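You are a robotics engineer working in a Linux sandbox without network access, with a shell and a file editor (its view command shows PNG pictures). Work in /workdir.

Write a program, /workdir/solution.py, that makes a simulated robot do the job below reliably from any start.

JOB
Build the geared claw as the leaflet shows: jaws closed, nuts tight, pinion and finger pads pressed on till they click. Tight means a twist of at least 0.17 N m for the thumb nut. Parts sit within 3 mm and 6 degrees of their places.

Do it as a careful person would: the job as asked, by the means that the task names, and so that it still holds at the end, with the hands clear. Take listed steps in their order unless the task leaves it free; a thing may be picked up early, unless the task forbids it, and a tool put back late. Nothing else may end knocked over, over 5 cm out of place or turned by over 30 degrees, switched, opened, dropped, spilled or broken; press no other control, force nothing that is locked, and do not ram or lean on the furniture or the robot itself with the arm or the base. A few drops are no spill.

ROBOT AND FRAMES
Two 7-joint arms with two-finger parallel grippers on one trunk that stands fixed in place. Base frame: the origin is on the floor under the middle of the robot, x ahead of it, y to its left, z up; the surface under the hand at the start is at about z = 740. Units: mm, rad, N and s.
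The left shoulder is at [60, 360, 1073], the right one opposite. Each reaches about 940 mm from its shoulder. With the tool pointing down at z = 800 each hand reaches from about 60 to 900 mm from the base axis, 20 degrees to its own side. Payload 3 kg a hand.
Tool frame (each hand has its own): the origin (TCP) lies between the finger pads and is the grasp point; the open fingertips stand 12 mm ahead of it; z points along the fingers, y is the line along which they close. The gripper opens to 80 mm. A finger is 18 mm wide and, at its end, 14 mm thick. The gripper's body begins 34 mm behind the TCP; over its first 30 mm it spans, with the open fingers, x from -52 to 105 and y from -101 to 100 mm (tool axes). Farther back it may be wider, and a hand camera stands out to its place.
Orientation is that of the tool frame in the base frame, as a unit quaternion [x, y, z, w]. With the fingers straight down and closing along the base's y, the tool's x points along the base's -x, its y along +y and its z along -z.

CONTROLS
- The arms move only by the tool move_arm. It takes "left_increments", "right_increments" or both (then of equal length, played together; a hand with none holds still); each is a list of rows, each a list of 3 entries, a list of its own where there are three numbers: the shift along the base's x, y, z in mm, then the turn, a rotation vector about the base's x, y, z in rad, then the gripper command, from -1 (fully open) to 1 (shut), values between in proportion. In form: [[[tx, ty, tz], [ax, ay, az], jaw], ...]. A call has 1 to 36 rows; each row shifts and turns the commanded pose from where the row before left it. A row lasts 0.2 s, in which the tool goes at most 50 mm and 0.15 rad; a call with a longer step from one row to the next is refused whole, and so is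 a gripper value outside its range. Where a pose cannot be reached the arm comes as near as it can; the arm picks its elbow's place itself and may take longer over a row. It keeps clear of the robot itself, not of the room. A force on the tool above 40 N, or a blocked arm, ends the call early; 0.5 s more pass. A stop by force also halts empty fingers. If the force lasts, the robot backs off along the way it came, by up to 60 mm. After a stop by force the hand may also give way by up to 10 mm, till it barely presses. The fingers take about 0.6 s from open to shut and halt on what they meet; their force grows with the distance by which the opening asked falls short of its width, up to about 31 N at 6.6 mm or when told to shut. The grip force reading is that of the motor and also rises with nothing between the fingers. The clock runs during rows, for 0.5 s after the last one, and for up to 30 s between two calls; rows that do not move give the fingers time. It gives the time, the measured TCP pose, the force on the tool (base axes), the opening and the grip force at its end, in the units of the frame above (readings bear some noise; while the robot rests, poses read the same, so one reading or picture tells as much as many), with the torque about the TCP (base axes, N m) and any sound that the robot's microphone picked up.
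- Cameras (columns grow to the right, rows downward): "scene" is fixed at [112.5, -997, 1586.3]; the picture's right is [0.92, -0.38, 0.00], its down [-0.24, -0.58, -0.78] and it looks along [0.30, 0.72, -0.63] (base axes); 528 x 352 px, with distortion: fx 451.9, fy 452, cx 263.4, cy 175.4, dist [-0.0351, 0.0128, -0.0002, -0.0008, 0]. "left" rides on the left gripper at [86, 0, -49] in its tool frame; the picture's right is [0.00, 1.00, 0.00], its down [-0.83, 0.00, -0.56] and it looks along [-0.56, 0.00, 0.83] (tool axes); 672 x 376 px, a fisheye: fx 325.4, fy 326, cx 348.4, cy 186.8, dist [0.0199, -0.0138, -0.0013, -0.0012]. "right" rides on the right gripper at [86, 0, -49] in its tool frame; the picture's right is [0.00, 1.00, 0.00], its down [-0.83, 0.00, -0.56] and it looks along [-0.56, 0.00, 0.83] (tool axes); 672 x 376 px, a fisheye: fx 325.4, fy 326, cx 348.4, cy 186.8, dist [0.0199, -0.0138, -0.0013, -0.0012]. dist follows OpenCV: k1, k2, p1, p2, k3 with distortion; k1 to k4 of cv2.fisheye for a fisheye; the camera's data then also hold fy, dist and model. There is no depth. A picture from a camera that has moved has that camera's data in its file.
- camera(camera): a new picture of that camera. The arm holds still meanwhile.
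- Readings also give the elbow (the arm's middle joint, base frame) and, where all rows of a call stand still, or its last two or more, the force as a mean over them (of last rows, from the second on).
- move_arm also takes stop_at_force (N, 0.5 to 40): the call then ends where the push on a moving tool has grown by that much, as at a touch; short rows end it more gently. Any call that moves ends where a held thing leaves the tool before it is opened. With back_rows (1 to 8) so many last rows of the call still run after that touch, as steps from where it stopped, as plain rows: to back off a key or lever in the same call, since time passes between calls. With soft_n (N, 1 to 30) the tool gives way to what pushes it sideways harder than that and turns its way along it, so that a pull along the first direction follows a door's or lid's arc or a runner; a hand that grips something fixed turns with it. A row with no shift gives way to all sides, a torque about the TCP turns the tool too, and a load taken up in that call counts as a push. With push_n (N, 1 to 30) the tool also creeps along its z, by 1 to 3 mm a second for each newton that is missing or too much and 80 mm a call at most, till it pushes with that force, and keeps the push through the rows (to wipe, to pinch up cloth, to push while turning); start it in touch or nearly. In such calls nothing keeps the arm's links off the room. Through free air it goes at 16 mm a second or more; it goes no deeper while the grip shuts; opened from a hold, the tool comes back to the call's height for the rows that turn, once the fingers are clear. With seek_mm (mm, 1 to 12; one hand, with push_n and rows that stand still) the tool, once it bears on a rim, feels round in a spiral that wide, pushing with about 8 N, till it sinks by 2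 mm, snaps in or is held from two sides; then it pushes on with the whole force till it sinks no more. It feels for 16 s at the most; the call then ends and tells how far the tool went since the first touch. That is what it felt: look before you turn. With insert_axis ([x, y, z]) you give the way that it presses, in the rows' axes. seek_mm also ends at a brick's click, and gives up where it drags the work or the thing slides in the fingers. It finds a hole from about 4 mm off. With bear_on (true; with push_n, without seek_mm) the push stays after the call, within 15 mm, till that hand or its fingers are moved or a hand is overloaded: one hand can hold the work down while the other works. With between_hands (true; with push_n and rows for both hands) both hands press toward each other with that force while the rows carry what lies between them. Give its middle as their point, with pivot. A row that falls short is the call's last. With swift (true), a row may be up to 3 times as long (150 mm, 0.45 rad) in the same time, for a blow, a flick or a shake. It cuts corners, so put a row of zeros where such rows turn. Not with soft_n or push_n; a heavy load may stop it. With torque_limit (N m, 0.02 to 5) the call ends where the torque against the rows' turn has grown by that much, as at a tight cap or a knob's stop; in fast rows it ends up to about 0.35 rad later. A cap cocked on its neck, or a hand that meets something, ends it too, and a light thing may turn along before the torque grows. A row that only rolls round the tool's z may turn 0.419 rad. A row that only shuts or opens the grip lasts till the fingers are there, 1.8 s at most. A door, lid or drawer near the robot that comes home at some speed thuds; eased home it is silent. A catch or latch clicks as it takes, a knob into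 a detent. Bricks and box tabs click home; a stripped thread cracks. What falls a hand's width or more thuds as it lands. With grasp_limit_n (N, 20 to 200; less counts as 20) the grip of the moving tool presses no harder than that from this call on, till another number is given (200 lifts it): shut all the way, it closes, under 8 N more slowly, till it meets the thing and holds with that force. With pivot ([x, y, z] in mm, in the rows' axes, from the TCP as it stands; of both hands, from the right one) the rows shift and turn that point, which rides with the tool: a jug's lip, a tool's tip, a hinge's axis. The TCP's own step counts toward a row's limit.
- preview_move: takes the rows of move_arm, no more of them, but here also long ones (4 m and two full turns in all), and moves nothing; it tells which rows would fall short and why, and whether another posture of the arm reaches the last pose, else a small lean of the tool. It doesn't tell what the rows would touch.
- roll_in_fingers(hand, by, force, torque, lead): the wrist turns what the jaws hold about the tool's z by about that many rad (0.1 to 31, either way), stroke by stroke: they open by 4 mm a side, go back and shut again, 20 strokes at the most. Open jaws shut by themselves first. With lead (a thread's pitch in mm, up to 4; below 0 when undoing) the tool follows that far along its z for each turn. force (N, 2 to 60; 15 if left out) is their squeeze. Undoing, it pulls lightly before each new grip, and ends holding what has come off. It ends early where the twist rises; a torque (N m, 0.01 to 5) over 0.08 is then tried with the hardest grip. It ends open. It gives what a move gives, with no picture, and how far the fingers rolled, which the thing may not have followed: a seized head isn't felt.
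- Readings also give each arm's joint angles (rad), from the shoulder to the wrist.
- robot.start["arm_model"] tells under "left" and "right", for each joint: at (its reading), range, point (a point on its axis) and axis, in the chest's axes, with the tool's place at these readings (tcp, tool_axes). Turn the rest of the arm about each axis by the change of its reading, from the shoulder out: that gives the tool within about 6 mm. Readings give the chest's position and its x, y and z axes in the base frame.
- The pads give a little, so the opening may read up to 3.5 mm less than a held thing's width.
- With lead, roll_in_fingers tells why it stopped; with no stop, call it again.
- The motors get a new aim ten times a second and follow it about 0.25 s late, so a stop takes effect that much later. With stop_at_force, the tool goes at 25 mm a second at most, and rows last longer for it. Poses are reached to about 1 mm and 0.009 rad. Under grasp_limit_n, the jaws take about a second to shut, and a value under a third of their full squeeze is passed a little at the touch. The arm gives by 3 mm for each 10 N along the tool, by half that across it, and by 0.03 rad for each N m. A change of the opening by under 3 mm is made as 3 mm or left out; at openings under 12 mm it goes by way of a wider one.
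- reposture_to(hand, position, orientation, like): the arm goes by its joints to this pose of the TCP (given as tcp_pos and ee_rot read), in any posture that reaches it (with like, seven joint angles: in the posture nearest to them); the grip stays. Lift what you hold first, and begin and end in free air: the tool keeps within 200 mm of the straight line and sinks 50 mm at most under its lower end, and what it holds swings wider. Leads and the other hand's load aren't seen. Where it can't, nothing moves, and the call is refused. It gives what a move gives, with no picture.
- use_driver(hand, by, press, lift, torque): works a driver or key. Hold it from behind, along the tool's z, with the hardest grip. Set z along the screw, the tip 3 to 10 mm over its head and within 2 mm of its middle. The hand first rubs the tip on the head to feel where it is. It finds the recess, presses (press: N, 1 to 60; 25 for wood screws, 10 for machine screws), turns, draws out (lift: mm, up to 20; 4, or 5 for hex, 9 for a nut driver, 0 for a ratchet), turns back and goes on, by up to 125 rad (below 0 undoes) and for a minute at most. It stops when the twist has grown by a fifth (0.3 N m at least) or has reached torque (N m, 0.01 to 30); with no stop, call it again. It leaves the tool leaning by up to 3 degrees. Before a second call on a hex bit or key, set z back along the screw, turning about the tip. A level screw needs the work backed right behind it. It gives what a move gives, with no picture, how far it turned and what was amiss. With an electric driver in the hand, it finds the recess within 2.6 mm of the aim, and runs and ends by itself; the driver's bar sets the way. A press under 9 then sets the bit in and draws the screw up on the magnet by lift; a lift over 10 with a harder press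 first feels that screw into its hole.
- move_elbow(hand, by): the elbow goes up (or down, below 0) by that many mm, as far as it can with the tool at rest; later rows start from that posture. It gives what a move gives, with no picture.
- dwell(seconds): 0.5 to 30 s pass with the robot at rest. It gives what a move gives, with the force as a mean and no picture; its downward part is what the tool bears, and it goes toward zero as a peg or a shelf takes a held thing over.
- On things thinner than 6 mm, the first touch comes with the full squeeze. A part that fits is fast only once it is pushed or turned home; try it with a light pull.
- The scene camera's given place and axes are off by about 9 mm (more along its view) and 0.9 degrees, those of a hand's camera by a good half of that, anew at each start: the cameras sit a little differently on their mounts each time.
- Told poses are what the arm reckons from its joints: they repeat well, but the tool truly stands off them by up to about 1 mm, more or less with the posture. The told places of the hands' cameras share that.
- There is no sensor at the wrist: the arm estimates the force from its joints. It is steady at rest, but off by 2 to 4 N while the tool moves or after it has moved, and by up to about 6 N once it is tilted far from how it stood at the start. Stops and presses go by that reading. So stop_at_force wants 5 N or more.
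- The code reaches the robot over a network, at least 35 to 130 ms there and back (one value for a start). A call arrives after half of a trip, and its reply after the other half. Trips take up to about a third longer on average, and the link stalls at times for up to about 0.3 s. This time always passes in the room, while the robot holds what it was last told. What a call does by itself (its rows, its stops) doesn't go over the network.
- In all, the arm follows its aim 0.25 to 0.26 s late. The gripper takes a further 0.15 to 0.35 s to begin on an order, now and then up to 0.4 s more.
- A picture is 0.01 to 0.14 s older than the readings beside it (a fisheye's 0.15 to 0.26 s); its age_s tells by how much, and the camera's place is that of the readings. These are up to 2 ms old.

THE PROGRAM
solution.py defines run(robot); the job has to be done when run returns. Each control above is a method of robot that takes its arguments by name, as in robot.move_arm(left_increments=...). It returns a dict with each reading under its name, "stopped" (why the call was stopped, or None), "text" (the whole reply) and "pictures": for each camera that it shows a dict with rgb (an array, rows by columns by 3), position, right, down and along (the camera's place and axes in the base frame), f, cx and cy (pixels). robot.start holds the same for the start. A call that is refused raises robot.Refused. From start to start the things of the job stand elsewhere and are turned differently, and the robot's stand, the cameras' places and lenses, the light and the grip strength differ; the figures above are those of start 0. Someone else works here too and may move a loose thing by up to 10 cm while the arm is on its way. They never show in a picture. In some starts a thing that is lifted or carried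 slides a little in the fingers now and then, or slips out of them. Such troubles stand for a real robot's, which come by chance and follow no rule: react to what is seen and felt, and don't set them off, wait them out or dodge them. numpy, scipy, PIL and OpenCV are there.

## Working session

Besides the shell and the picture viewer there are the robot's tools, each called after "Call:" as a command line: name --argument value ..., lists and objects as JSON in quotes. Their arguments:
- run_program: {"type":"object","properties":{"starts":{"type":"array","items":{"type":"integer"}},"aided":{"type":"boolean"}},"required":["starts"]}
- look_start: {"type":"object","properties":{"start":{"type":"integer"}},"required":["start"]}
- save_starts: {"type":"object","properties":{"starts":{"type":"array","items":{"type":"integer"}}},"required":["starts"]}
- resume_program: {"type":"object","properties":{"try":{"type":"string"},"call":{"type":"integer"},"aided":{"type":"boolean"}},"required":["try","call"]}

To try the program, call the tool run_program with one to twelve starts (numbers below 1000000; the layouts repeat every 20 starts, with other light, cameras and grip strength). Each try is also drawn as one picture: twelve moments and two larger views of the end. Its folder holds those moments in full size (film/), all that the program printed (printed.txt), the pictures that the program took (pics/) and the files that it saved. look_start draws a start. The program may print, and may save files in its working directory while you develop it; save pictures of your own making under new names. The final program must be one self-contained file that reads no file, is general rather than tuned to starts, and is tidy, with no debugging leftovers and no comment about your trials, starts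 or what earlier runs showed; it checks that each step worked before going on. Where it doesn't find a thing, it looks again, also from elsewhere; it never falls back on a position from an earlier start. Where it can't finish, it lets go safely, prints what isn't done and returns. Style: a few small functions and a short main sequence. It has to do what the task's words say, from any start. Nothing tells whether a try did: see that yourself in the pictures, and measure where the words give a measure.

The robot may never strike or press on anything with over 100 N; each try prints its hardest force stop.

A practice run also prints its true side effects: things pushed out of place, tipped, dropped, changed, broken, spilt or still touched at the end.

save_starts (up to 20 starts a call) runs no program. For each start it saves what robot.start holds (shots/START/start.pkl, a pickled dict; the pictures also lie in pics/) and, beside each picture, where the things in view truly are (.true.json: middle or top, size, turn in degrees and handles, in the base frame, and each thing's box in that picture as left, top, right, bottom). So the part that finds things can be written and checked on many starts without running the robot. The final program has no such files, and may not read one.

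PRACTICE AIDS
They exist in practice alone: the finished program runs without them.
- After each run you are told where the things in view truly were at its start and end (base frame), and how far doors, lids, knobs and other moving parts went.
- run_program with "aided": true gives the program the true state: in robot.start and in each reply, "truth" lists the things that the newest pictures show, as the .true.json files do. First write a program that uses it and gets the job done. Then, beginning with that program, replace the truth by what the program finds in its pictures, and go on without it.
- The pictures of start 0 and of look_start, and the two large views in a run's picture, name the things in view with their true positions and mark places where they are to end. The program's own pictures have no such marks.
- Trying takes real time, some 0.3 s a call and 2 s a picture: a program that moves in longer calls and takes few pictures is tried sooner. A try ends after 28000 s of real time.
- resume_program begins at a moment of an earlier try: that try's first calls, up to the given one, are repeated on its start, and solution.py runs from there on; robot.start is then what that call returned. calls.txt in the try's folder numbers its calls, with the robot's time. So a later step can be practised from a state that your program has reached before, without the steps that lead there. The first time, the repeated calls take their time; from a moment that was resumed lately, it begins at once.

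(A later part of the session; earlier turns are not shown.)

```bash
cd /workdir; cat src/s5_plan.py src/s6_job.py
```

```text
# ---------------------------------------------------------------- planning

PLAY = 9.0    # how much wider than a part the fingers open


@dataclass
class Plan:
    hand: Hand
    hold: np.ndarray       # the tool's pose in the part's frame
    width: float
    target: np.ndarray     # the pose that the part is carried to
    seats: bool            # whether that is its seat, or a place on the board to grip it anew


def holds(part, tilts, offsets, skews=(0,)):
    """Ways to grip a part from above with the pads about level: (hold, width, tilt to its axis, offset)."""
    spins = range(0, 360, 180 if part.kind.period >= 180 else 15)
    for (point, yaw, width), spin, tilt, skew in product(part.kind.grips, spins, tilts, skews):
        axes = attitude(yaw + spin, tilt) @ turn("z", skew)
        _, closing, pointing = part.where[2, :3] @ axes
        if abs(closing) < 0.15 and pointing < -0.55:
            for x, z in offsets:
                hold = pose(point - axes @ [x, 0, z], axes)
                if not part.kind.shape.contains(apply(hold, finger_faces(width + 2))).any():
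                    yield hold, width, tilt, (x, z, skew)


def effort(bench, hand, tool):
    return max(hand.strain(tool), hand.strain(bench.over(tool)))


def verified(bench, part, plan):
    """Asks the robot whether its arm can follow the whole plan."""
    pick, place = part.where @ plan.hold, plan.target @ plan.hold
    bench.make_way(plan.hand)
    return plan.hand.reaches(*bench.route(plan.hand, plan.hand.tool, pick), *bench.route(plan.hand, pick, place))


def seating_plans(bench, part, seat, jitter):
    """Plans that take an upright part straight to its seat, with the most room first."""
    spins = [pose(axes=turn("z", spin)) for spin in np.arange(0, 360, part.kind.period or 30)]
    at_seat = bench.relief(1, part)
    for margin in (6, 4, 2):
        relief, ranked = bench.relief(margin, part), []
        for hold, width, _, (_, depth, _) in holds(part, [0], grid([0], np.arange(7, 11.1, 0.5))):
            if not relief.clears(part.where @ hold, width + PLAY):
                continue
            able = [hand for hand in bench.hands if effort(bench, hand, part.where @ hold) < 1]
            for hand, spin in product(able, spins):
                efforts = [effort(bench, hand, where @ hold) for where in (part.where, seat @ spin)]
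                if max(efforts) < 1:
                    cost = max(efforts) + 0.3 * sum(efforts) + depth / 2 - 0.3 * (hand is bench.busy) + jitter()
                    ranked.append((cost, Plan(hand, hold, width, seat @ spin, True)))
        for _, plan in sorted(ranked, key=lambda entry: entry[0]):
            if at_seat.clears(plan.target @ plan.hold, plan.width + PLAY):
                yield plan


def free_spots(bench, part):
    """Roomy places on the board that both arms reach with ease, the best first."""
    relief = bench.relief(0, part)
    taken = relief.heights > bench.level(BOARD_Z) + 3
    relief.heights = cv2.distanceTransform(np.uint8(~taken), cv2.DIST_L2, 3)
    spots = apply(bench.board, grid(range(-160, 101, 20), range(-280, 281, 20), [BOARD_Z]))
    room = relief.at(spots) - part.kind.shape.radius
    reach = np.array([max(abs(np.linalg.norm(spot - hand.shoulder) - 600) for hand in bench.hands) for spot in spots])
    costs = reach / 200 - np.minimum(room, 60) / 40
    while (room > 10).any():
        best = spots[np.where(room > 10, costs, np.inf).argmin()]
        room[np.linalg.norm(spots - best, axis=1) < 35] = 0
        yield best


def resting(shape, spot, axes):
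    """The pose in which a shape with this attitude touches down on a spot."""
    lowest = (np.vstack(shape.corners) @ axes[2]).min()
    return pose(spot - (axes @ shape.middle) * [1, 1, 0] - lowest * UP, axes)


def set_downs(bench, hand, part, hold, width, tilt, spots, relief):
    """Poses on the board in which the hand, at this tilt, can leave a part that it holds so."""
    def cost(target):
        askew = wrap(heading(target[:, 0]) - heading(bench.base[:, 0]), part.kind.period or 1)
        return effort(bench, hand, target @ hold) + abs(askew) / 150

    for spot in spots:
        targets = [resting(part.kind.shape, spot, attitude(yaw, tilt) @ hold[:3, :3].T) for yaw in range(0, 360, 20)]
        for target in sorted(targets, key=cost):
            if effort(bench, hand, target @ hold) < 0.95 and relief.clears(raised(target @ hold, 1), width + PLAY):
                yield target


def righting_plans(bench, part, jitter):
    """Plans that leave a part on a free spot: upright if possible, else as near to that as it will lie."""
    now, ranked = lean(part.where), []
    leans = [(left, left / 25) for left in (0, 6, 12, 20, 30, 40) if left <= min(part.kind.steady, now + 1)]
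    leans += [(90, 6), (96, 6.3)] * int(now > 60) + [(180, 12)] * int(now > 115)
    offsets, skews = grid((0, 4, -4, 8, -8), (4, 6, 8, 10, 11.5)), (0, 10, -10) if 15 < now < 165 else (0,)
    for hold, width, tilt, (x, z, skew) in holds(part, range(-180, 180, 5), offsets, skews):
        first = angles_of(part.where @ hold)[1]
        cost = first ** 2 / 3000 + x ** 2 / 50 + (z - 5) ** 2 / 30 + abs(skew) / 8 + jitter()
        for (left, penalty), side in product(leans, (1, -1)):
            last = wrap(tilt + side * left)
            if -38 < min(first, last) and max(first, last) < 58:
                ranked.append((cost + penalty + last ** 2 / 3000, hold, width, last))
    ranked.sort(key=lambda entry: entry[0])
    near, wide = bench.relief(2, part), bench.relief(5, part)
    spots = list(islice(free_spots(bench, part), 8))
    for _, hold, width, last in ranked:
        pick = part.where @ hold
        flat = resting(part.kind.shape, np.zeros(3), attitude(0, last) @ hold[:3, :3].T) @ hold
        if apply(flat, hand_points(round(width + PLAY)))[:, 2].min() > 0 and near.clears(pick, width + PLAY):
            hand = min(bench.hands, key=lambda hand: effort(bench, hand, pick))
            if effort(bench, hand, pick) < 1:
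                for target in islice(set_downs(bench, hand, part, hold, width, last, spots, wide), 2):
                    yield Plan(hand, hold, width, target, False)


def make_plan(bench, part, seat, failures):
    """The best plan that the arm can follow; after failures others get their chance."""
    dice = np.random.default_rng(failures)

    def jitter():
        return 0.2 * min(failures, 3) * dice.random()

    direct = seating_plans(bench, part, seat, jitter) if lean(part.where) < 15 else ()
    for plan in chain(islice(direct, 12), islice(righting_plans(bench, part, jitter), 40)):
        if verified(bench, part, plan):
            return plan
    raise Trouble(f"there is no way to grip the {part.kind.name}")


# ---------------------------------------------------------------- handling

def pick_up(bench, part, plan, views):
    """Grips and lifts a part; gives its pose in the tool frame."""
    hand, shape = plan.hand, part.kind.shape
    hand.opening = plan.width + PLAY
    bench.travel(hand, raised(part.where @ plan.hold, 32))
    view, others = hand.look(), bench.around(part.middle, part)
    alike = [earlier for earlier in views[:1] if earlier.lens is hand.lens]
    part.where = fit(shape, part.where, [view] + alike, (1.5, 1.5, 0.4, 0, 0, 2 * bool(part.kind.period)), others)
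    if match(shape, part.where, [view], others) < 0.2:
        raise Trouble(f"the {part.kind.name} has moved")
    goal = part.where @ plan.hold
    hand.move(raised(goal, 26), step=4)
    if hand.lower(goal, 4.0) > 2.5:
        raise Trouble(f"the fingers met something beside the {part.kind.name}")
    x, _, z = apply(inverse(hand.tool), goal[:3, 3])
    hand.grip(0)
    if not -4 < hand.width - plan.width < 2:
        raise Trouble(f"the grip on the {part.kind.name} is not right")
    hand.load = part, pose([x, 0, z]) @ inverse(plan.hold)
    hand.move(bench.over(hand.tool), step=20)


def check_load(bench, hand, view):
    """Sees how the part lies in the fingers, along which it may have slid and between which it may have turned."""
    part, held = hand.load
    shape, pads = part.kind.shape, view.tool @ pose([0, 0, 8])
    others = bench.around(view.tool[:3, 3], part)
    ways = [pads @ nudge([0, 0, z, 0, tilt, 0]) @ pose([0, 0, -8]) @ held
            for z, tilt in grid((0, 1.5, -1.5, 3, -3, 4.5), (0, -4, 4, -8, 8, -12, 12, -17, 17))]
    start = max(ways, key=lambda way: match(shape, way, [view], others))
    slid = fit(shape, start, [view], (0.3, 0.3, 2, 0.5, 3, 0.5), others, pads)
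    steady = fit(shape, ways[0], [view], (0.7, 0.2, 0.3, 0, 0.5, 0.3), others, pads)
    quality, part.where = max((match(shape, slid, [view], others) - 0.08, slid),
                              (match(shape, steady, [view], others), steady), key=lambda entry: entry[0])
    hand.load = part, inverse(view.tool) @ part.where
    if quality < 0.12:
        raise Trouble(f"the {part.kind.name} does not lie in the fingers as it should")


def let_go(bench, hand):
    if hand.holds():
        hand.load[0].where = hand.tool @ hand.load[1]
    hand.load = None
    if hand.opening < hand.width - 0.5:
        hand.grip(min(80, hand.width + PLAY + 1))
    hand.move(bench.over(hand.tool), step=20)


def set_down(bench, hand, target):
    bench.travel(hand, raised(target @ inverse(hand.load[1]), 15))
    hand.lower(target @ inverse(hand.load[1]))
    let_go(bench, hand)


def put_away(bench, hand):
    """Sets what the hand holds down on a free spot, or failing that on whatever is below."""
    part, hold = hand.load[0], inverse(hand.load[1])
    hand.play(hand.path([bench.over(hand.tool)], 10))
    tilt = np.clip(angles_of(hold)[1], -30, 45) if hold[2, 2] < 0 else 0
    spots = [spot + lift * UP for spot in islice(free_spots(bench, part), 8) for lift in (0, 2.5, 5)]
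    for target in islice(set_downs(bench, hand, part, hold, hand.width, tilt, spots, bench.relief(4, part)), 3):
        with suppress(Trouble):
            return set_down(bench, hand, target)
        if not hand.holds():
            return
    hand.lower(raised(hand.tool, bench.level(TABLE_Z) - hand.tool[2, 3]), 5)


def recover(bench):
    """Frees both hands."""
    for hand in bench.hands:
        if hand.holds():
            put_away(bench, hand)
        with suppress(Trouble):
            let_go(bench, hand)


# ---------------------------------------------------------------- the job

def slide_on(bench, hand, goal):
    """Lowers the held part onto its seat, feeling round for the hole where it catches."""
    if hand.lower(raised(goal, -1)) < 3:
        return
    for _ in range(3):
        hand.stay(3, push_n=12, seek_mm=4)
        left = hand.tool[2, 3] - goal[2, 3]
        if left < 4.5:
            return
    raise Trouble(f"it stays {left:.0f} mm above its seat")


def press_on(bench, hand, goal):
    """Presses a push fit home until it clicks, feeling round for the hole if it does not enter."""
    hand.lower(goal)
    for force in (16, 22, 25, 28, 30):
        if force > 16 and hand.tool[2, 3] - goal[2, 3] > 5:
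            hand.stay(3, push_n=force, seek_mm=4)
        else:
            hand.stay(10, push_n=force)
        if "snap" in hand.reply["text"] or "click" in hand.reply["text"]:
            return
    raise Trouble("it did not click")


def screw_on(bench, hand, goal):
    """Starts a nut on its thread and turns it until it is tight."""
    slide_on(bench, hand, raised(goal, 7))
    part, held = hand.load
    part.where, hand.load = goal @ held, None
    hand.opening = hand.width + PLAY
    for _ in range(6):
        hand.reply = hand.robot.roll_in_fingers(hand=hand.side, by=31, lead=1, torque=0.3, force=15)
        if "torque asked for" in hand.reply["text"]:
            return
    raise Trouble("it does not get tight")


@dataclass
class Step:
    name: str
    kind: Kind
    place: tuple           # on the base, or on the carrier
    entry: float           # how far above its seat it is still clear of everything
    fasten: object
    carrier: str = ""
    gearing: float = 0.0   # how far it turns for each degree of the red jaw


STEPS = (
    Step("servo", SERVOS, (60.9, 18.95, -16), 16, slide_on),
    Step("left spacer", SPACERS, (BOLT_X, BOLT_Y, 0), 39, slide_on),
    Step("right spacer", SPACERS, (BOLT_X, -BOLT_Y, 0), 39, slide_on),
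    Step("red jaw", RED_JAWS, (BOLT_X, BOLT_Y, 10), 29, slide_on),
    Step("green jaw", GREEN_JAWS, (BOLT_X, -BOLT_Y, 10), 29, slide_on, gearing=-1),
    Step("bridge", BRIDGES, (BOLT_X, 0, 20), 19, slide_on),
    Step("left thumb nut", NUTS, (BOLT_X, BOLT_Y, 26), 13, screw_on),
    Step("right thumb nut", NUTS, (BOLT_X, -BOLT_Y, 26), 13, screw_on),
    Step("pinion", PINIONS, (0, 5.3, 26), 10, press_on, "servo", gearing=-4 / 3),
    Step("red finger pad", PADS, (PIN_X, -PIN_Y, 9.5), 9, press_on, "red jaw"),
    Step("green finger pad", PADS, (PIN_X, PIN_Y, 9.5), 9, press_on, "green jaw"),
)


def swing_of(bench, name):
    """By how much a mounted part is turned against the base."""
    return heading((inverse(bench.base) @ bench.mounted[name].where)[:, 0])


def seat_of(bench, step):
    carrier = bench.mounted[step.carrier].where if step.carrier else bench.base
    yaw = heading(bench.base[:, 0]) + (step.gearing and step.gearing * swing_of(bench, "red jaw"))
    return pose(apply(carrier, step.place), turn("z", yaw))


def follow_claw(bench, views):
    """Updates the base, which has play in its holder, and the servo and jaws, which have play on it."""
    before, middle = bench.base, bench.base[:3, 3]
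    bench.base = fit(BASE, before, views, (1.5, 1.5, 0.5, 0, 0, 1), bench.around(middle)[2:], reaches=(5, 3, 2))
    for part in bench.mounted.values():
        part.where = bench.base @ inverse(before) @ part.where
    for name in {"servo", "red jaw", "green jaw"} & set(bench.mounted):
        part = bench.mounted[name]
        shape, others = part.kind.shape, bench.around(part.middle, part)
        if name != "servo":
            ways = [part.where @ pose(axes=turn("z", yaw)) for yaw in sorted(np.arange(-24, 25, 1.5), key=abs)]
            part.where = max(ways, key=lambda way: match(shape, way, views, others))
        part.where = fit(shape, part.where, views, (0.2, 0.2, 0, 0, 0, 1.5), others, part.where)
    for step in STEPS:
        if step.carrier and step.name in bench.mounted:
            bench.mounted[step.name].where = seat_of(bench, step)


def put_on(bench, step, plan):
    """Carries the held part over its seat, aims by what the camera sees there, and fastens it."""
    hand = plan.hand
    spin = inverse(seat_of(bench, step)) @ plan.target
    bench.travel(hand, raised(plan.target @ inverse(hand.load[1]), step.entry + 12))
    view = hand.look()
    check_load(bench, hand, view)
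    follow_claw(bench, [view])
    part, held = hand.load
    goal = seat_of(bench, step) @ spin @ inverse(held)
    off_axis = step.fasten is not slide_on and np.hypot(*held[:2, 3]) > 2
    if lean(goal) < 175 or off_axis or not bench.relief(0, part).clears(raised(goal, 1), plan.width):
        raise Trouble("it has slid too far in the fingers")
    hand.move(raised(goal, step.entry + 4), step=4)
    step.fasten(bench, hand, goal)
    if step.fasten is not slide_on:
        bench.mounted[step.name] = part
    elif np.hypot(*held[:2, 3]) > 10:
        check_load(bench, hand, hand.look())
        if lean(part.where) > 5:
            raise Trouble("it has caught and turned in the fingers")
    let_go(bench, hand)


def misfit(bench, step, part, views):
    """How far a part is from its seat, in mm, with every two degrees of lean or turn counting as one."""
    seat, shape, others = seat_of(bench, step), part.kind.shape, bench.around(part.middle, part)
    found = []
    for lift in np.arange(0, step.entry + 2, 2):
        where = fit(shape, raised(seat, lift), views, (1, 1, 1, 2, 2, 3 * bool(part.kind.period)), others)
        found.append((match(shape, where, views, others) - 0.003 * lift, where))
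    quality, where = max(found, key=lambda entry: entry[0])
    off = inverse(seat) @ where
    return max(np.linalg.norm(off[:3, 3]), lean(off) / 2, abs(heading(off[:, 0])) / 2) if quality > 0.25 else np.inf


def look_at_claw(bench, point):
    """Two close views of a point of the claw, if possible by the hand that is there."""
    for hand in sorted(bench.hands, key=lambda hand: hand is not bench.busy):
        views = list(islice(close_views(bench, hand, point), 2))
        if len(views) == 2:
            follow_claw(bench, views)
            return views
    raise Trouble("the claw cannot be seen")


def bring_to_seat(bench, step, part, failures):
    """Takes a part to its seat, by way of the board if it has to be gripped anew; gives views of it there."""
    for _ in range(5):
        views = examine(bench, part)
        if np.linalg.norm((part.where - seat_of(bench, step))[:3, 3]) < 2 and step.fasten is slide_on:
            follow_claw(bench, views)
            if misfit(bench, step, part, views) < 2.2:
                return views
        plan = make_plan(bench, part, seat_of(bench, step), failures)
        pick_up(bench, part, plan, views)
        if plan.seats:
            put_on(bench, step, plan)
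            return look_at_claw(bench, part.middle + 8 * UP)
        set_down(bench, plan.hand, plan.target)
    raise Trouble("the part does not come upright")


def attempt(bench, step, failures):
    if not bench.loose(step.kind):
        raise Trouble("the part was not found")
    part = min(bench.loose(step.kind), key=lambda part: np.linalg.norm(part.middle - seat_of(bench, step)[:3, 3]))
    views = bring_to_seat(bench, step, part, failures)
    if misfit(bench, step, part, views) > 2.2 and step.name not in bench.mounted:
        raise Trouble("it does not sit right")
    part.where, bench.mounted[step.name] = seat_of(bench, step), part


TRIES = 8


def mount(bench, step):
    for failures in range(TRIES):
        try:
            return attempt(bench, step, failures)
        except Trouble as trouble:
            print(f"{step.name}: {trouble}")
            recover(bench)
            if step.name in bench.mounted:
                return
            with suppress(Trouble):
                survey(bench, look_again(bench, failures))
    raise Trouble(f"the {step.name} could not be fitted")


def close_jaws(bench):
    """Draws the jaws' tips together, by their pins or pads, if they have swung open; tells if they are closed."""
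    span = 2 * (BOLT_Y - PIN_Y) + (16.4 if "red finger pad" in bench.mounted else 4.4)
    for tolerance in (1.0, 1.3, 1.6):
        look_at_claw(bench, apply(bench.base, [BOLT_X + PIN_X / 2, 0, 25]))
        red, green = swing_of(bench, "red jaw"), swing_of(bench, "green jaw")
        if max(abs(red), abs(green), green - red) < tolerance:
            return True
        pinches = [bench.base @ pose([BOLT_X + PIN_X, 0, 33.5], attitude(yaw)) for yaw in (0, 180)]
        hand, tips = min(product(bench.hands, pinches), key=lambda choice: effort(bench, *choice))
        hand.opening = min(80, span + 14 + 3.2 * max(abs(red), abs(green)))
        bench.travel(hand, raised(tips, 25))
        if hand.lower(tips) < 3:
            hand.grip(span)
            hand.grip(span + 14)
        hand.move(bench.over(tips), step=20)
    return False


def run(robot):
    bench = Bench(robot)
    try:
        take_stock(bench)
        for step in STEPS:
            if step.kind is PINIONS:
                close_jaws(bench)
            mount(bench, step)
        print("The claw is built." if close_jaws(bench) else "The claw is built, but its jaws do not close fully.")
    except (Trouble, robot.Refused) as trouble:
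        missing = [step.name for step in STEPS if step.name not in bench.mounted]
        print(f"Not finished: {trouble}. Not fitted: {', '.join(missing) or 'nothing'}.")
        if bench.base is not None:
            recover(bench)
    for hand in bench.hands:
        bench.park(hand)
```

```bash
cd /workdir; cat dev/trace.py; cat dev/plans.py dev/cand.py dev/off.py dev/ed.py dev/tr.sh dev/stuck.py; ls runs | tail -20; nproc; free -g
```

```text
# ======== development tracing ========
import pickle, time, os, traceback
np.set_printoptions(precision=2, suppress=True, linewidth=200)
LOG = open("trace.txt", "w"); JOINTS = open("joints.txt", "w"); SHOTS = []; STATE = {}
def log(*a): print(f"[{STATE.get('clock',0):.0f}]", *a, file=LOG, flush=True)
def fp(T): return f"({T[0,3]:.1f},{T[1,3]:.1f},{T[2,3]:.1f}|y{heading(T[:,0]):.1f},l{lean(T):.1f})"
def ft(T): return f"({T[0,3]:.1f},{T[1,3]:.1f},{T[2,3]:.1f}|{angles_of(T).round(0)})"
class Spy:
    def __init__(s, r): s.r = r; s.start = r.start; s.Refused = r.Refused; s.n = 0
    def __getattr__(s, name):
        def call(**k):
            s.n += 1; out = getattr(s.r, name)(**k)
            if 'clock' in out: STATE['clock'] = out['clock']
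            if out.get('truth'): STATE['truth'] = out['truth']
            extra = ' | '.join(x for x in out['text'].split('\n') if not x.startswith(('left_', 'right_', 'chest', 'clock', 'left joints', 'right joints', 'stops so far', 'hardest press')))
            side = k.get('hand') or ('left' if 'left_increments' in k else 'right')
            opts = {a: b for a, b in k.items() if 'increments' not in a and a not in ('position', 'orientation', 'like', 'hand')}
            if side + '_elbow' in out and name != 'camera': print(s.n, out['clock'], name, side[0], out[side + '_tcp_pos'], out[side + '_joint angles'], out[side + '_elbow'], out[side + '_grip_width'], out[side + '_ft_force'], file=JOINTS, flush=True)
            if name == 'preview_move':
                if 'short' in extra: log('  preview', extra[:170])
            elif name != 'camera' and (opts or extra or name != 'move_arm'):
                log(f'  #{s.n}', name, side[0], opts, out[side + '_tcp_pos'], 'F', out[side + '_ft_force'], 'w', out[side + '_grip_width'], extra[:260])
            return out
        return call
_look = Hand.look
def look(self):
    v = _look(self); SHOTS.append(dict(rgb=cv2.imencode('.png', v.rgb.astype(np.uint8))[1], tool=v.tool, opening=v.opening, focal=v.focal, centre=v.centre, warp=v.warp, side=self.side, skew=self.lens.skew, gain=self.lens.gain, truth=STATE.get('truth'), clock=STATE.get('clock'), tag=traceback.extract_stack()[-2 - (traceback.extract_stack()[-2].name == 'close_views')].name, step=STATE.get('step'), load=self.load and (self.load[0].kind.name, self.load[1]), base=STATE['bench'].base, parts=[(p.kind.name, p.where) for p in STATE['bench'].parts])); return v
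Hand.look = look
def traced(name, before=None, after=None):
    f = globals()[name]
    def g(*a, **k):
        t = time.process_time(); pre = before(*a) if before else None
        r = f(*a, **k)
        if after: log(name, after(r, pre, *a), f'cpu{time.process_time()-t:.0f}')
        return r
    globals()[name] = g
traced('find_base', lambda b: STATE.update(bench=b), lambda r, p, b: fp(b.base) + ' leaflet' + fp(b.leaflet))
traced('calibrate', None, lambda r, p, b, h: f"{h.side} {len(r)} {fp(b.base)} {h.lens.skew[:3,3]} m{match(BASE,b.base,r):.2f}")
traced('survey', None, lambda r, p, b, *v: ' '.join(q.kind.name[:3] + fp(q.where) for q in b.parts if q not in b.mounted.values()) + ' leaflet' + fp(b.leaflet))
traced('attempt', lambda b, s, f: (STATE.update(step=s.name), log('=====', s.name, f, 'call', b.hands[0].robot.n)))
traced('examine', None, lambda r, p, b, q: f"{len(r)} views {fp(q.where)} q{match(q.kind.shape,q.where,r,b.around(q.middle,q)):.2f}")
traced('make_plan', None, lambda r, p, b, q, *a: f"{r.hand.side} seats={r.seats} pick{ft(q.where@r.hold)} e{effort(b,r.hand,q.where@r.hold):.2f} place{ft(r.target@r.hold)} e{effort(b,r.hand,r.target@r.hold):.2f} grip{apply(inverse(r.hold),q.kind.grips[0][0])} lean>{lean(r.target):.0f}")
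traced('pick_up', lambda b, q, *a: q.where, lambda r, p, b, q, plan, v: f"refit {(q.where-p)[:3,3]} w{plan.hand.width} held{plan.hand.load[1][:3,3]}")
traced('check_load', lambda b, h, v: h.load[1], lambda r, p, b, h, v: f"d{(h.load[1]-p)[:3,3]} rot{np.degrees(Rotation.from_matrix(h.load[1][:3,:3]@p[:3,:3].T).as_rotvec())} m{match(h.load[0].kind.shape,h.load[0].where,[v]):.2f}")
traced('follow_claw', None, lambda r, p, b, v: fp(b.base) + ''.join(f" {n[:3]}{fp(inverse(b.base)@b.mounted[n].where)}" for n in ('servo', 'red jaw', 'green jaw') if n in b.mounted))
for n in ('slide_on', 'press_on', 'screw_on'): traced(n, lambda b, h, g: log('  goal', ft(g), 'at', ft(h.tool)))
for s in STEPS: s.fasten = globals()[s.fasten.__name__]
traced('misfit', None, lambda r, *a: f"{r:.2f}")
_T = Trouble.__init__
def _init(self, *a): log('TROUBLE', *a); _T(self, *a)
Trouble.__init__ = _init
_run = run; TRIES = 5
def run(robot):
    import cProfile; P = cProfile.Profile(time.process_time)
    try: P.runcall(_run, Spy(robot)); P.dump_stats('prof')
    except Exception: log(traceback.format_exc()); print(traceback.format_exc()[-400:])
    finally: log('cpu', time.process_time(), 'maxrss', __import__('resource').getrusage(0).ru_maxrss // 1024); pickle.dump(SHOTS, open('shots.pkl', 'wb'))
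exec(open('/workdir/dev/off.py').read())
import json
K={'micro servo':SERVOS,'nylon spacer':SPACERS,'thumb nut':NUTS,'finger pad':PADS,'white pinion':PINIONS,'bridge plate':BRIDGES,'red jaw':RED_JAWS,'green jaw':GREEN_JAWS}
class R: start={}
TIP,LAY=pickle.load(open('/workdir/dev/tipped.pkl','rb'))
verified=lambda *a:True
def bench_of(s):
    T={}
    for f in glob.glob(f'/workdir/shots/{s}/pics/*.true.json'):
        j=json.load(open(f)); j=j if isinstance(j,list) else j.get('things',j)
        for t in j: T[t['name'],tuple(t['centre'])]=t
    b=Bench(R); T=LAY.get(s) or list(T.values())
    c=[t for t in T if t['name']=='claw base'][0]['centre']; b.base=b.board=pose([c[0],c[1],778])
    lf=([t for t in T if 'leaflet' in t['name']]+[dict(yaw=-90,centre=[c[0]+290,c[1],873])])[0]; ax=turn('z',lf['yaw']+90)@turn('y',27)
    b.leaflet=pose(np.array(lf['centre'])+[-30,0,0]-ax@[0,0,148],ax)
    for t in T:
        if t['name'] in K:
            k=K[t['name']]; ax=turn('z',t['yaw']+90)@turn('y',t['tilt'])
            b.parts.append(Part(k,TIP.get((s,t['name'],tuple(t['centre'])),plainest(k,pose(np.array(t['centre'])-ax@k.shape.middle,ax)))))
    return b
if __name__=='__main__':
  for s in map(int,sys.argv[1:]):
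    b=bench_of(s); o=''; t0=time.time()
    for step in STEPS:
        seat=seat_of(b,step)
        if not b.loose(step.kind): o+=' ?'; b.parts.append(Part(step.kind,seat)); b.mounted[step.name]=b.parts[-1]; continue
        part=min(b.loose(step.kind), key=lambda part: np.linalg.norm(part.middle - seat[:3, 3])); o+=' '+step.kind.name[:3]+':'
        for k in range(5):
            try: p=make_plan(b,part,seat,0)
            except Trouble: o+='FAIL'; break
            e=max(effort(b,p.hand,part.where@p.hold),effort(b,p.hand,p.target@p.hold)); b.busy=p.hand
            o+=p.hand.side[0].upper() if p.seats else f"{p.hand.side[0]}(l{lean(part.where):.0f},t{angles_of(part.where@p.hold)[1]:.0f}>{angles_of(p.target@p.hold)[1]:.0f},l{lean(p.target):.0f})"
            if e>.9: o+='!'
            part.where=p.target
            if p.seats: break
            if lean(p.target)<50: part.where=plainest(part.kind,resting(part.kind.shape,np.r_[part.middle[:2],754],turn('z',heading(p.target[:,0]))))
        part.where=seat; b.mounted[step.name]=part
    print(s,o,round(time.time()-t0))
exec(open('/workdir/dev/off.py').read())
from itertools import groupby
K={'micro servo':SERVOS,'nylon spacer':SPACERS,'thumb nut':NUTS,'finger pad':PADS,'white pinion':PINIONS,'bridge plate':BRIDGES,'red jaw':RED_JAWS,'green jaw':GREEN_JAWS}
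class R: start={}
def surveys(run):
    A=shots(run); import re
    lf=re.findall(r'survey .*leaflet\(([-\d.]+),([-\d.]+),([-\d.]+)\|y([-\d.]+)',open(f'runs/{run}/trace.txt').read())[0]; lf=list(map(float,lf))
    i=0
    for tag,g in groupby(A,lambda s:s['tag']):
        g=list(g); i+=len(g)
        if tag!='look_from': continue
        nxt=A[min(i,len(A)-1)]; lens={s['side']:s['lens'] for s in A[i:][::-1]}; lens={side:[s['lens'] for s in A if s['side']==side][-1] for side in ('left','right')}
        b=Bench(R); b.base=nxt['base']; b.board=A[20]['base']; b.leaflet=pose(lf[:3],turn('z',lf[3])@turn('y',27))
        done=[st.name for st in STEPS]; done=done[:done.index(g[0]['step'])] if g[0]['step'] else []
        for st in STEPS:
            if st.name in done: b.mounted[st.name]=Part(st.kind,None); b.mounted[st.name].where=seat_of(b,st) if st.name!='red jaw' else b.base@pose(st.place)
        truth={}
        for s in g:
            for t in s['truth']:
                if t['name'] in K: truth[t['name'],tuple(np.round(np.array(t['centre'])/4))]=t
        yield b,[view_of(s,lens[s['side']]) for s in g],list(truth.values()),g[0]['clock']
def fill(kind,where,views):
    sh=kind.shape; pts=apply(where,np.vstack([(c+2*m)/3 for c,m in zip(sh.corners,sh.centres)]))
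    return np.mean([v.sample(v.colour(kind.colour),v.project(pts)).mean() for v in views])
if __name__=='__main__':
  rec=recognise; calls=[]
  def recognise(kind,pt,seen,*a):
    r=rec(kind,pt,seen,*a); calls.append((kind,r[1],r[0],fill(kind,r[0],seen),len(seen))); return r
  for run in sys.argv[1:]:
    for n,(b,V,truth,clock) in enumerate(surveys(run)):
        if n>1: break
        calls.clear(); t0=time.time(); survey(b,V); o=[];f=[]
        for k,q,T,fl,ns in calls:
            c=apply(T,k.shape.middle); tr=[t for t in truth if K[t['name']] is k and np.linalg.norm(c-t['centre'])<12]
            (o if tr else f).append(f"{k.name[:3]}:{q:.2f}/{fl:.2f}"+(f"(t{tr[0]['tilt']}>{lean(T):.0f})" if tr and (tr[0]['tilt']>3 or lean(T)>3) else '')+('' if tr else str(np.round(c[:2]-b.base[:2,3]).astype(int))))
        miss=[t['name']+str(t['centre']) for t in truth if not any(p.kind is K[t['name']] and np.linalg.norm(p.middle-t['centre'])<12 for p in b.parts)]
        print(run,int(clock),round(time.time()-t0),' '.join(o),'\n    FALSE',' '.join(f),'\n    MISS',miss,flush=True)
import sys,glob,time,pickle; sys.path.insert(0,'/workdir/dev')
from util import load, grid as sheet
for f in sorted(glob.glob('/workdir/src/s[0-9]*.py')): exec(compile(open(f).read(),f,'exec'))
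np.set_printoptions(precision=2,suppress=True,linewidth=200)
def draw(view,items,z=3,box=None,at=None):
    im=cv2.resize(view.rgb.astype(np.uint8),None,fx=z,fy=z,interpolation=cv2.INTER_CUBIC)
    for shape,T in items:
        _,uv,n,o=view.trace(shape,T)
        for u in (uv+.5)*z-.5: cv2.circle(im,(int(u[0]*16),int(u[1]*16)),14,(0,255,255),-1,cv2.LINE_AA,4)
    if box:
        c=(view.project(apply(items[0][1],items[0][0].middle) if at is None else at)+.5)*z; im=cv2.getRectSubPix(im,box,(float(int(c[0])),float(int(c[1]))))
    return im
def shots(run):
    out=[]; lenses={}
    for s in pickle.load(open(f'/workdir/runs/{run}/shots.pkl','rb')):
        key=(s['side'],s['skew'].tobytes(),np.asarray(s['gain']).tobytes())
        if key not in lenses: lenses[key]=Lens(); lenses[key].skew,lenses[key].gain=s['skew'],s['gain']
        s['lens']=lenses[key]; out.append(s)
    return out
def view_of(s,lens=None):
    v=View.__new__(View); v.rgb=cv2.imdecode(s['rgb'],1).astype(np.float32); v.lens=lens or s['lens']
    for k in ('tool','opening','focal','centre','warp'): setattr(v,k,s[k])
    v.prepare(); return v
KN={k.name:k for k in KINDS}
import glob
def sub(old,new,count=1):
    hits=[f for f in glob.glob('/workdir/src/s*.py')+['/workdir/dev/trace.py'] if old in open(f).read()]
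    assert len(hits)==1,(len(hits),old[:80])
    s=open(hits[0]).read(); assert s.count(old)==count,(s.count(old),old[:80])
    open(hits[0],'w').write(s.replace(old,new))
def fn(name,new,indent=''):
    """replace a whole def (top-level, or method with indent)"""
    import re
    pat=re.compile(r'^'+indent+r'def '+name+r'\(.*?(?=^\n*'+(r'(?:    (?:def |@)|\S)' if indent else r'\S')+r'|\Z)',re.S|re.M)
    hits=[f for f in glob.glob('/workdir/src/s*.py') if pat.search(open(f).read())]
    assert len(hits)==1,(len(hits),name)
    s=open(hits[0]).read(); ms=list(pat.finditer(s)); assert len(ms)==1
    m=ms[0]; body=s[m.start():m.end()]; tail=body[len(body.rstrip('\n')):]
    open(hits[0],'w').write(s[:m.start()]+new.strip('\n')+tail+s[m.end():])
#!/bin/bash
# compact trace: tr.sh run_start [from] [to]
sed -E 's/(left|right) joints allow a turn about the tool.s z of: \[[^]]*\]//; s/(\| )?stops so far: [0-9]+//; s/the force on the tool changed by as much as was asked; the commanded.*/FORCE/; s/ \((left|right) hand\)//; s/ cpu[0-9]$//; s/[ |]+$//; s/stop_at_force/saf/; s/move_arm //; s/, /,/g; s/  +/ /g' /workdir/runs/$1/trace.txt | grep -vE '#[0-9]+ [lr] \{\} \[[^]]*\] F \[[^]]*\] w [0-9.]+$' | grep -vE "\{'saf': 7\} \[[^]]*\] F \[[^]]*\] w [0-9.]+$" | awk -v a=${2:-0} -v b=${3:-99999} '{t=substr($1,2)+0; if(t>=a&&t<=b)print}' | cut -c1-${W:-250}
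import sys,re,glob
for f in sorted(sum((glob.glob(f'runs/{p}*/trace.txt') for p in sys.argv[1:]),[])):
    out=''; step=None; goal=None
    for l in open(f):
        m=re.search(r'===== (.*) \d call',l)
        if m: step=''.join(w[:2] for w in m[1].split()); goal=None
        m=re.search(r'goal \(([-\d.]+),([-\d.]+),([-\d.]+)',l)
        if m: goal=list(map(float,m.groups())); out+=f' {step}:'
        m=re.search(r"#\d+ move_arm \w (\{.+\}) \[([-\d.]+), ([-\d.]+), ([-\d.]+)\]",l)
        if m and goal:
            h=float(m[4])-goal[2]
            out+=('S' if 'seek' in m[1] else 'P' if 'push' in m[1] else '')+f'{h:.0f}'+('!' if 'snap' in l else '')+','
        if 'misfit' in l: out+='m'+l.split()[2][:3]; goal=None
        if 'TROUBLE' in l: out+='T'; goal=None
    print(f.split('/')[1],out)
015_start14
015_start18
015_start2
015_start3
015_start4
015_start9
016_start42
016_start43
016_start44
016_start49
016_start50
016_start54
017_start42
017_start43
017_start49
017_start50
017_start54
017_start58
017_start68
017_start79
2
               total        used        free      shared  buff/cache   available
Mem:               3           0           3           0           0           3
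Swap:              0           0           0
```

```bash
cd /workdir; grep -n -B6 -A3 "TROUBLE the .* hand was stopped\|above 40\|force on the tool r" runs/017_start79/trace.txt | cut -c1-260 | head -60; python3 dev/stuck.py 017
```

```text
017_start42  se:-1,m1.0 lesp:0,m0.6 risp:21,20,S1,m0.9 reja:10,10,S1,m0.6 grja:11,10,S0,m1.0 br:0,m0.5 lethnu: lethnu:-1,m1.1 rithnu: rithnu:-1,m1.0 pi:2,P1,P0!,m1.6 refipa:1,P1,P0!,m2.2 grfipa:9,0,P-1!,m1.3
017_start43  se:-0,m0.5 lesp:1,m0.6T risp:21,0,m0.7 reja:1,m0.7 grja:1,m0.8 br:18,0,m0.3 lethnu: lethnu:-0,m0.2 rithnu: rithnu:-1,m0.3 pi:6,2,P1,P0!,m0.4 refipa:10,9,P-0!,m1.1 grfipa:9,9,P9,S-0!,m1.0
017_start49  se:0,m1.0 lesp:1,m0.8 risp:0,m0.4 reja:1,0,m0.8 grja:10,0,m0.6 br:1,m0.7T lethnu: lethnu:-1,m0.5TTTT rithnu: rithnu:-1,m0.8 pi:2,P1,P0!,m1.3 refipa:8,8,P8,S4,P-2!,m0.9 grfipa:1,P-1!,m1.7
017_start50  se:15,15,S-1,m1.4 lesp:0,m0.4 risp:0,m0.3 reja:10,1,m0.7 grja:11,10,S1,m0.5 br:0,m0.7 lethnu: lethnu:-1,m0.4 rithnu: rithnu:-1,m0.4 pi:1,P0!,m0.9 refipa:9,0,P-1!,m1.3 grfipa:10,9,P9,S-0!,m1.1
017_start54  se:0,m1.0 lesp:22,22,S2,m0.5 risp:1,m1.0 reja:10,10,S0,m1.1 grja:10,10,S0,m0.4 br:1,m0.5 lethnu: lethnu:6,-0,m0.3T rithnu: rithnu:-1,m0.4 pi:6,2,2,P2,P0!,m0.9 refipa:1,P0!,m1.1 grfipa:1,P-1!,m1.2
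017_start58  se:0,m0.8 lesp:1,m0.5 risp:1,m0.7 reja:12,11,S1,m0.6 grja:10,10,S-0,m0.5 br:0,m0.8 lethnu: lethnu:-1,m1.0 rithnu: rithnu:-0,m0.6 pi:7,2,2,P2,P1!,m0.8 refipa:10,9,P-0!,m1.0 grfipa:9,9,P8,S-1!,m0.8
017_start68  se:-1,m0.7 lesp:0,m0.6 risp:0,m0.4 reja:0,m0.4 grja:1,1,m0.6 br:0,m0.6 lethnu: lethnu:-1,m0.3 rithnu: rithnu:-1,m0.5T pi:5,5,P5,S-0!,m0.6 refipa:9,9,P9,S-1!,m1.3 grfipa:-0,P-2!,m1.1
017_start79  se:0,m0.9 lesp:1,0,m0.9 risp:1,1,m0.3 reja:10,1,m0.4 grja:1,m0.5 br:0,m0.4 lethnu: lethnu:-1,m0.3 rithnu: rithnu:-1,m0.6 pi:2,1,P1,P0!,m1.3 refipa:9,9,P9,S-1!,m1.3 grfipa:9,9,P-1!,m1.3
```

```bash
cd /workdir; grep -n -i "force\b" runs/017_start79/trace.txt | grep -v "changed by as much\|stop_at_force': 7} \[[^]]*\] F \[[^]]*\] w [0-9.]* *\(right\|left\) joints allow" | cut -c1-330 | head -12; tail -5 runs/017_start79/printed.txt; grep -h "TROUBLE" runs/01[67]*/trace.txt | sed 's/^\[[0-9]*\]//' | sort | uniq -c | sort -rn
```

```text
11:[147]   #56 move_arm l {'stop_at_force': 7} [508.8, 78.1, 784.0] F [-1.0, 0.6, 1.8] w 20.9 
22:[202]   #78 move_arm r {'stop_at_force': 7} [334.1, 240.3, 766.8] F [-0.8, -0.6, 0.3] w 31.4 
28:[215]   #85 move_arm r {'stop_at_force': 7} [489.1, 4.7, 790.4] F [0.0, -0.5, 3.5] w 19.7 
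34:[249]   #100 move_arm r {'stop_at_force': 7} [264.6, 192.1, 754.1] F [0.9, -0.7, 0.4] w 30.9 
46:[305]   #123 move_arm l {'stop_at_force': 7} [496.6, 177.0, 774.6] F [0.2, 0.8, 0.2] w 25.1 
52:[318]   #130 move_arm l {'stop_at_force': 7} [456.2, 11.9, 800.9] F [0.3, 1.0, 2.7] w 15.1 
59:[360]   #147 move_arm r {'stop_at_force': 7} [497.6, -215.8, 774.5] F [-0.5, 0.5, 1.3] w 25.1 stopped in row 8 (right hand): the force on the tool passed its limit at 40 N (the readings are from after the stop); the commanded pose is now the measured one
64:[372]   #153 move_arm r {'stop_at_force': 7} [457.5, -49.4, 800.7] F [-0.5, -0.7, 2.8] w 15.1 
71:[416]   #170 move_arm l {'stop_at_force': 7} [354.3, -239.9, 774.8] F [-0.4, 0.9, 2.2] w 33.3 
76:[428]   #176 move_arm l {'stop_at_force': 7} [488.2, -18.9, 810.9] F [1.1, 0.2, 3.1] w 22.8 
83:[504]   #200 move_arm r {'stop_at_force': 7} [259.2, 39.4, 759.6] F [-2.0, -0.3, 0.2] w 33.5 
86:[523]   #207 move_arm r {'stop_at_force': 7} [303.0, -0.4, 770.3] F [1.8, 1.1, 1.7] w 22.4 
The claw is built.
      5  TROUBLE the thumb nut is not where it was
      2  TROUBLE the spacer is not where it was
      2  TROUBLE the right thumb nut could not be fitted
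      2  TROUBLE the part was not found
      2  TROUBLE the green jaw is not where it was
      1  TROUBLE the thumb nut has moved
      1  TROUBLE the spacer has moved
      1  TROUBLE the right spacer could not be fitted
      1  TROUBLE the right hand was stopped: stopped in row 5 (right hand): the held thing left the tool; the commanded pose is now the measured one
      1  TROUBLE the right hand was stopped: stopped in row 4 (right hand): the held thing left the tool; the commanded pose is now the measured one
      1  TROUBLE the left hand was stopped: stopped in row 9 (left hand): the held thing left the tool; the commanded pose is now the measured one
      1  TROUBLE the left hand was stopped: stopped in row 6 (left hand): the held thing left the tool; the commanded pose is now the measured one
      1  TROUBLE the left hand was stopped: stopped in row 5 (left hand): the held thing left the tool; the commanded pose is now the measured one
      1  TROUBLE the jaws do not close
      1  TROUBLE the grip on the pinion is not right
      1  TROUBLE the green jaw could not be fitted
      1  TROUBLE the fingers met something beside the thumb nut
      1  TROUBLE the finger pad has moved
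      1  TROUBLE it has slid too far in the fingers
      1  TROUBLE it does not sit right
```

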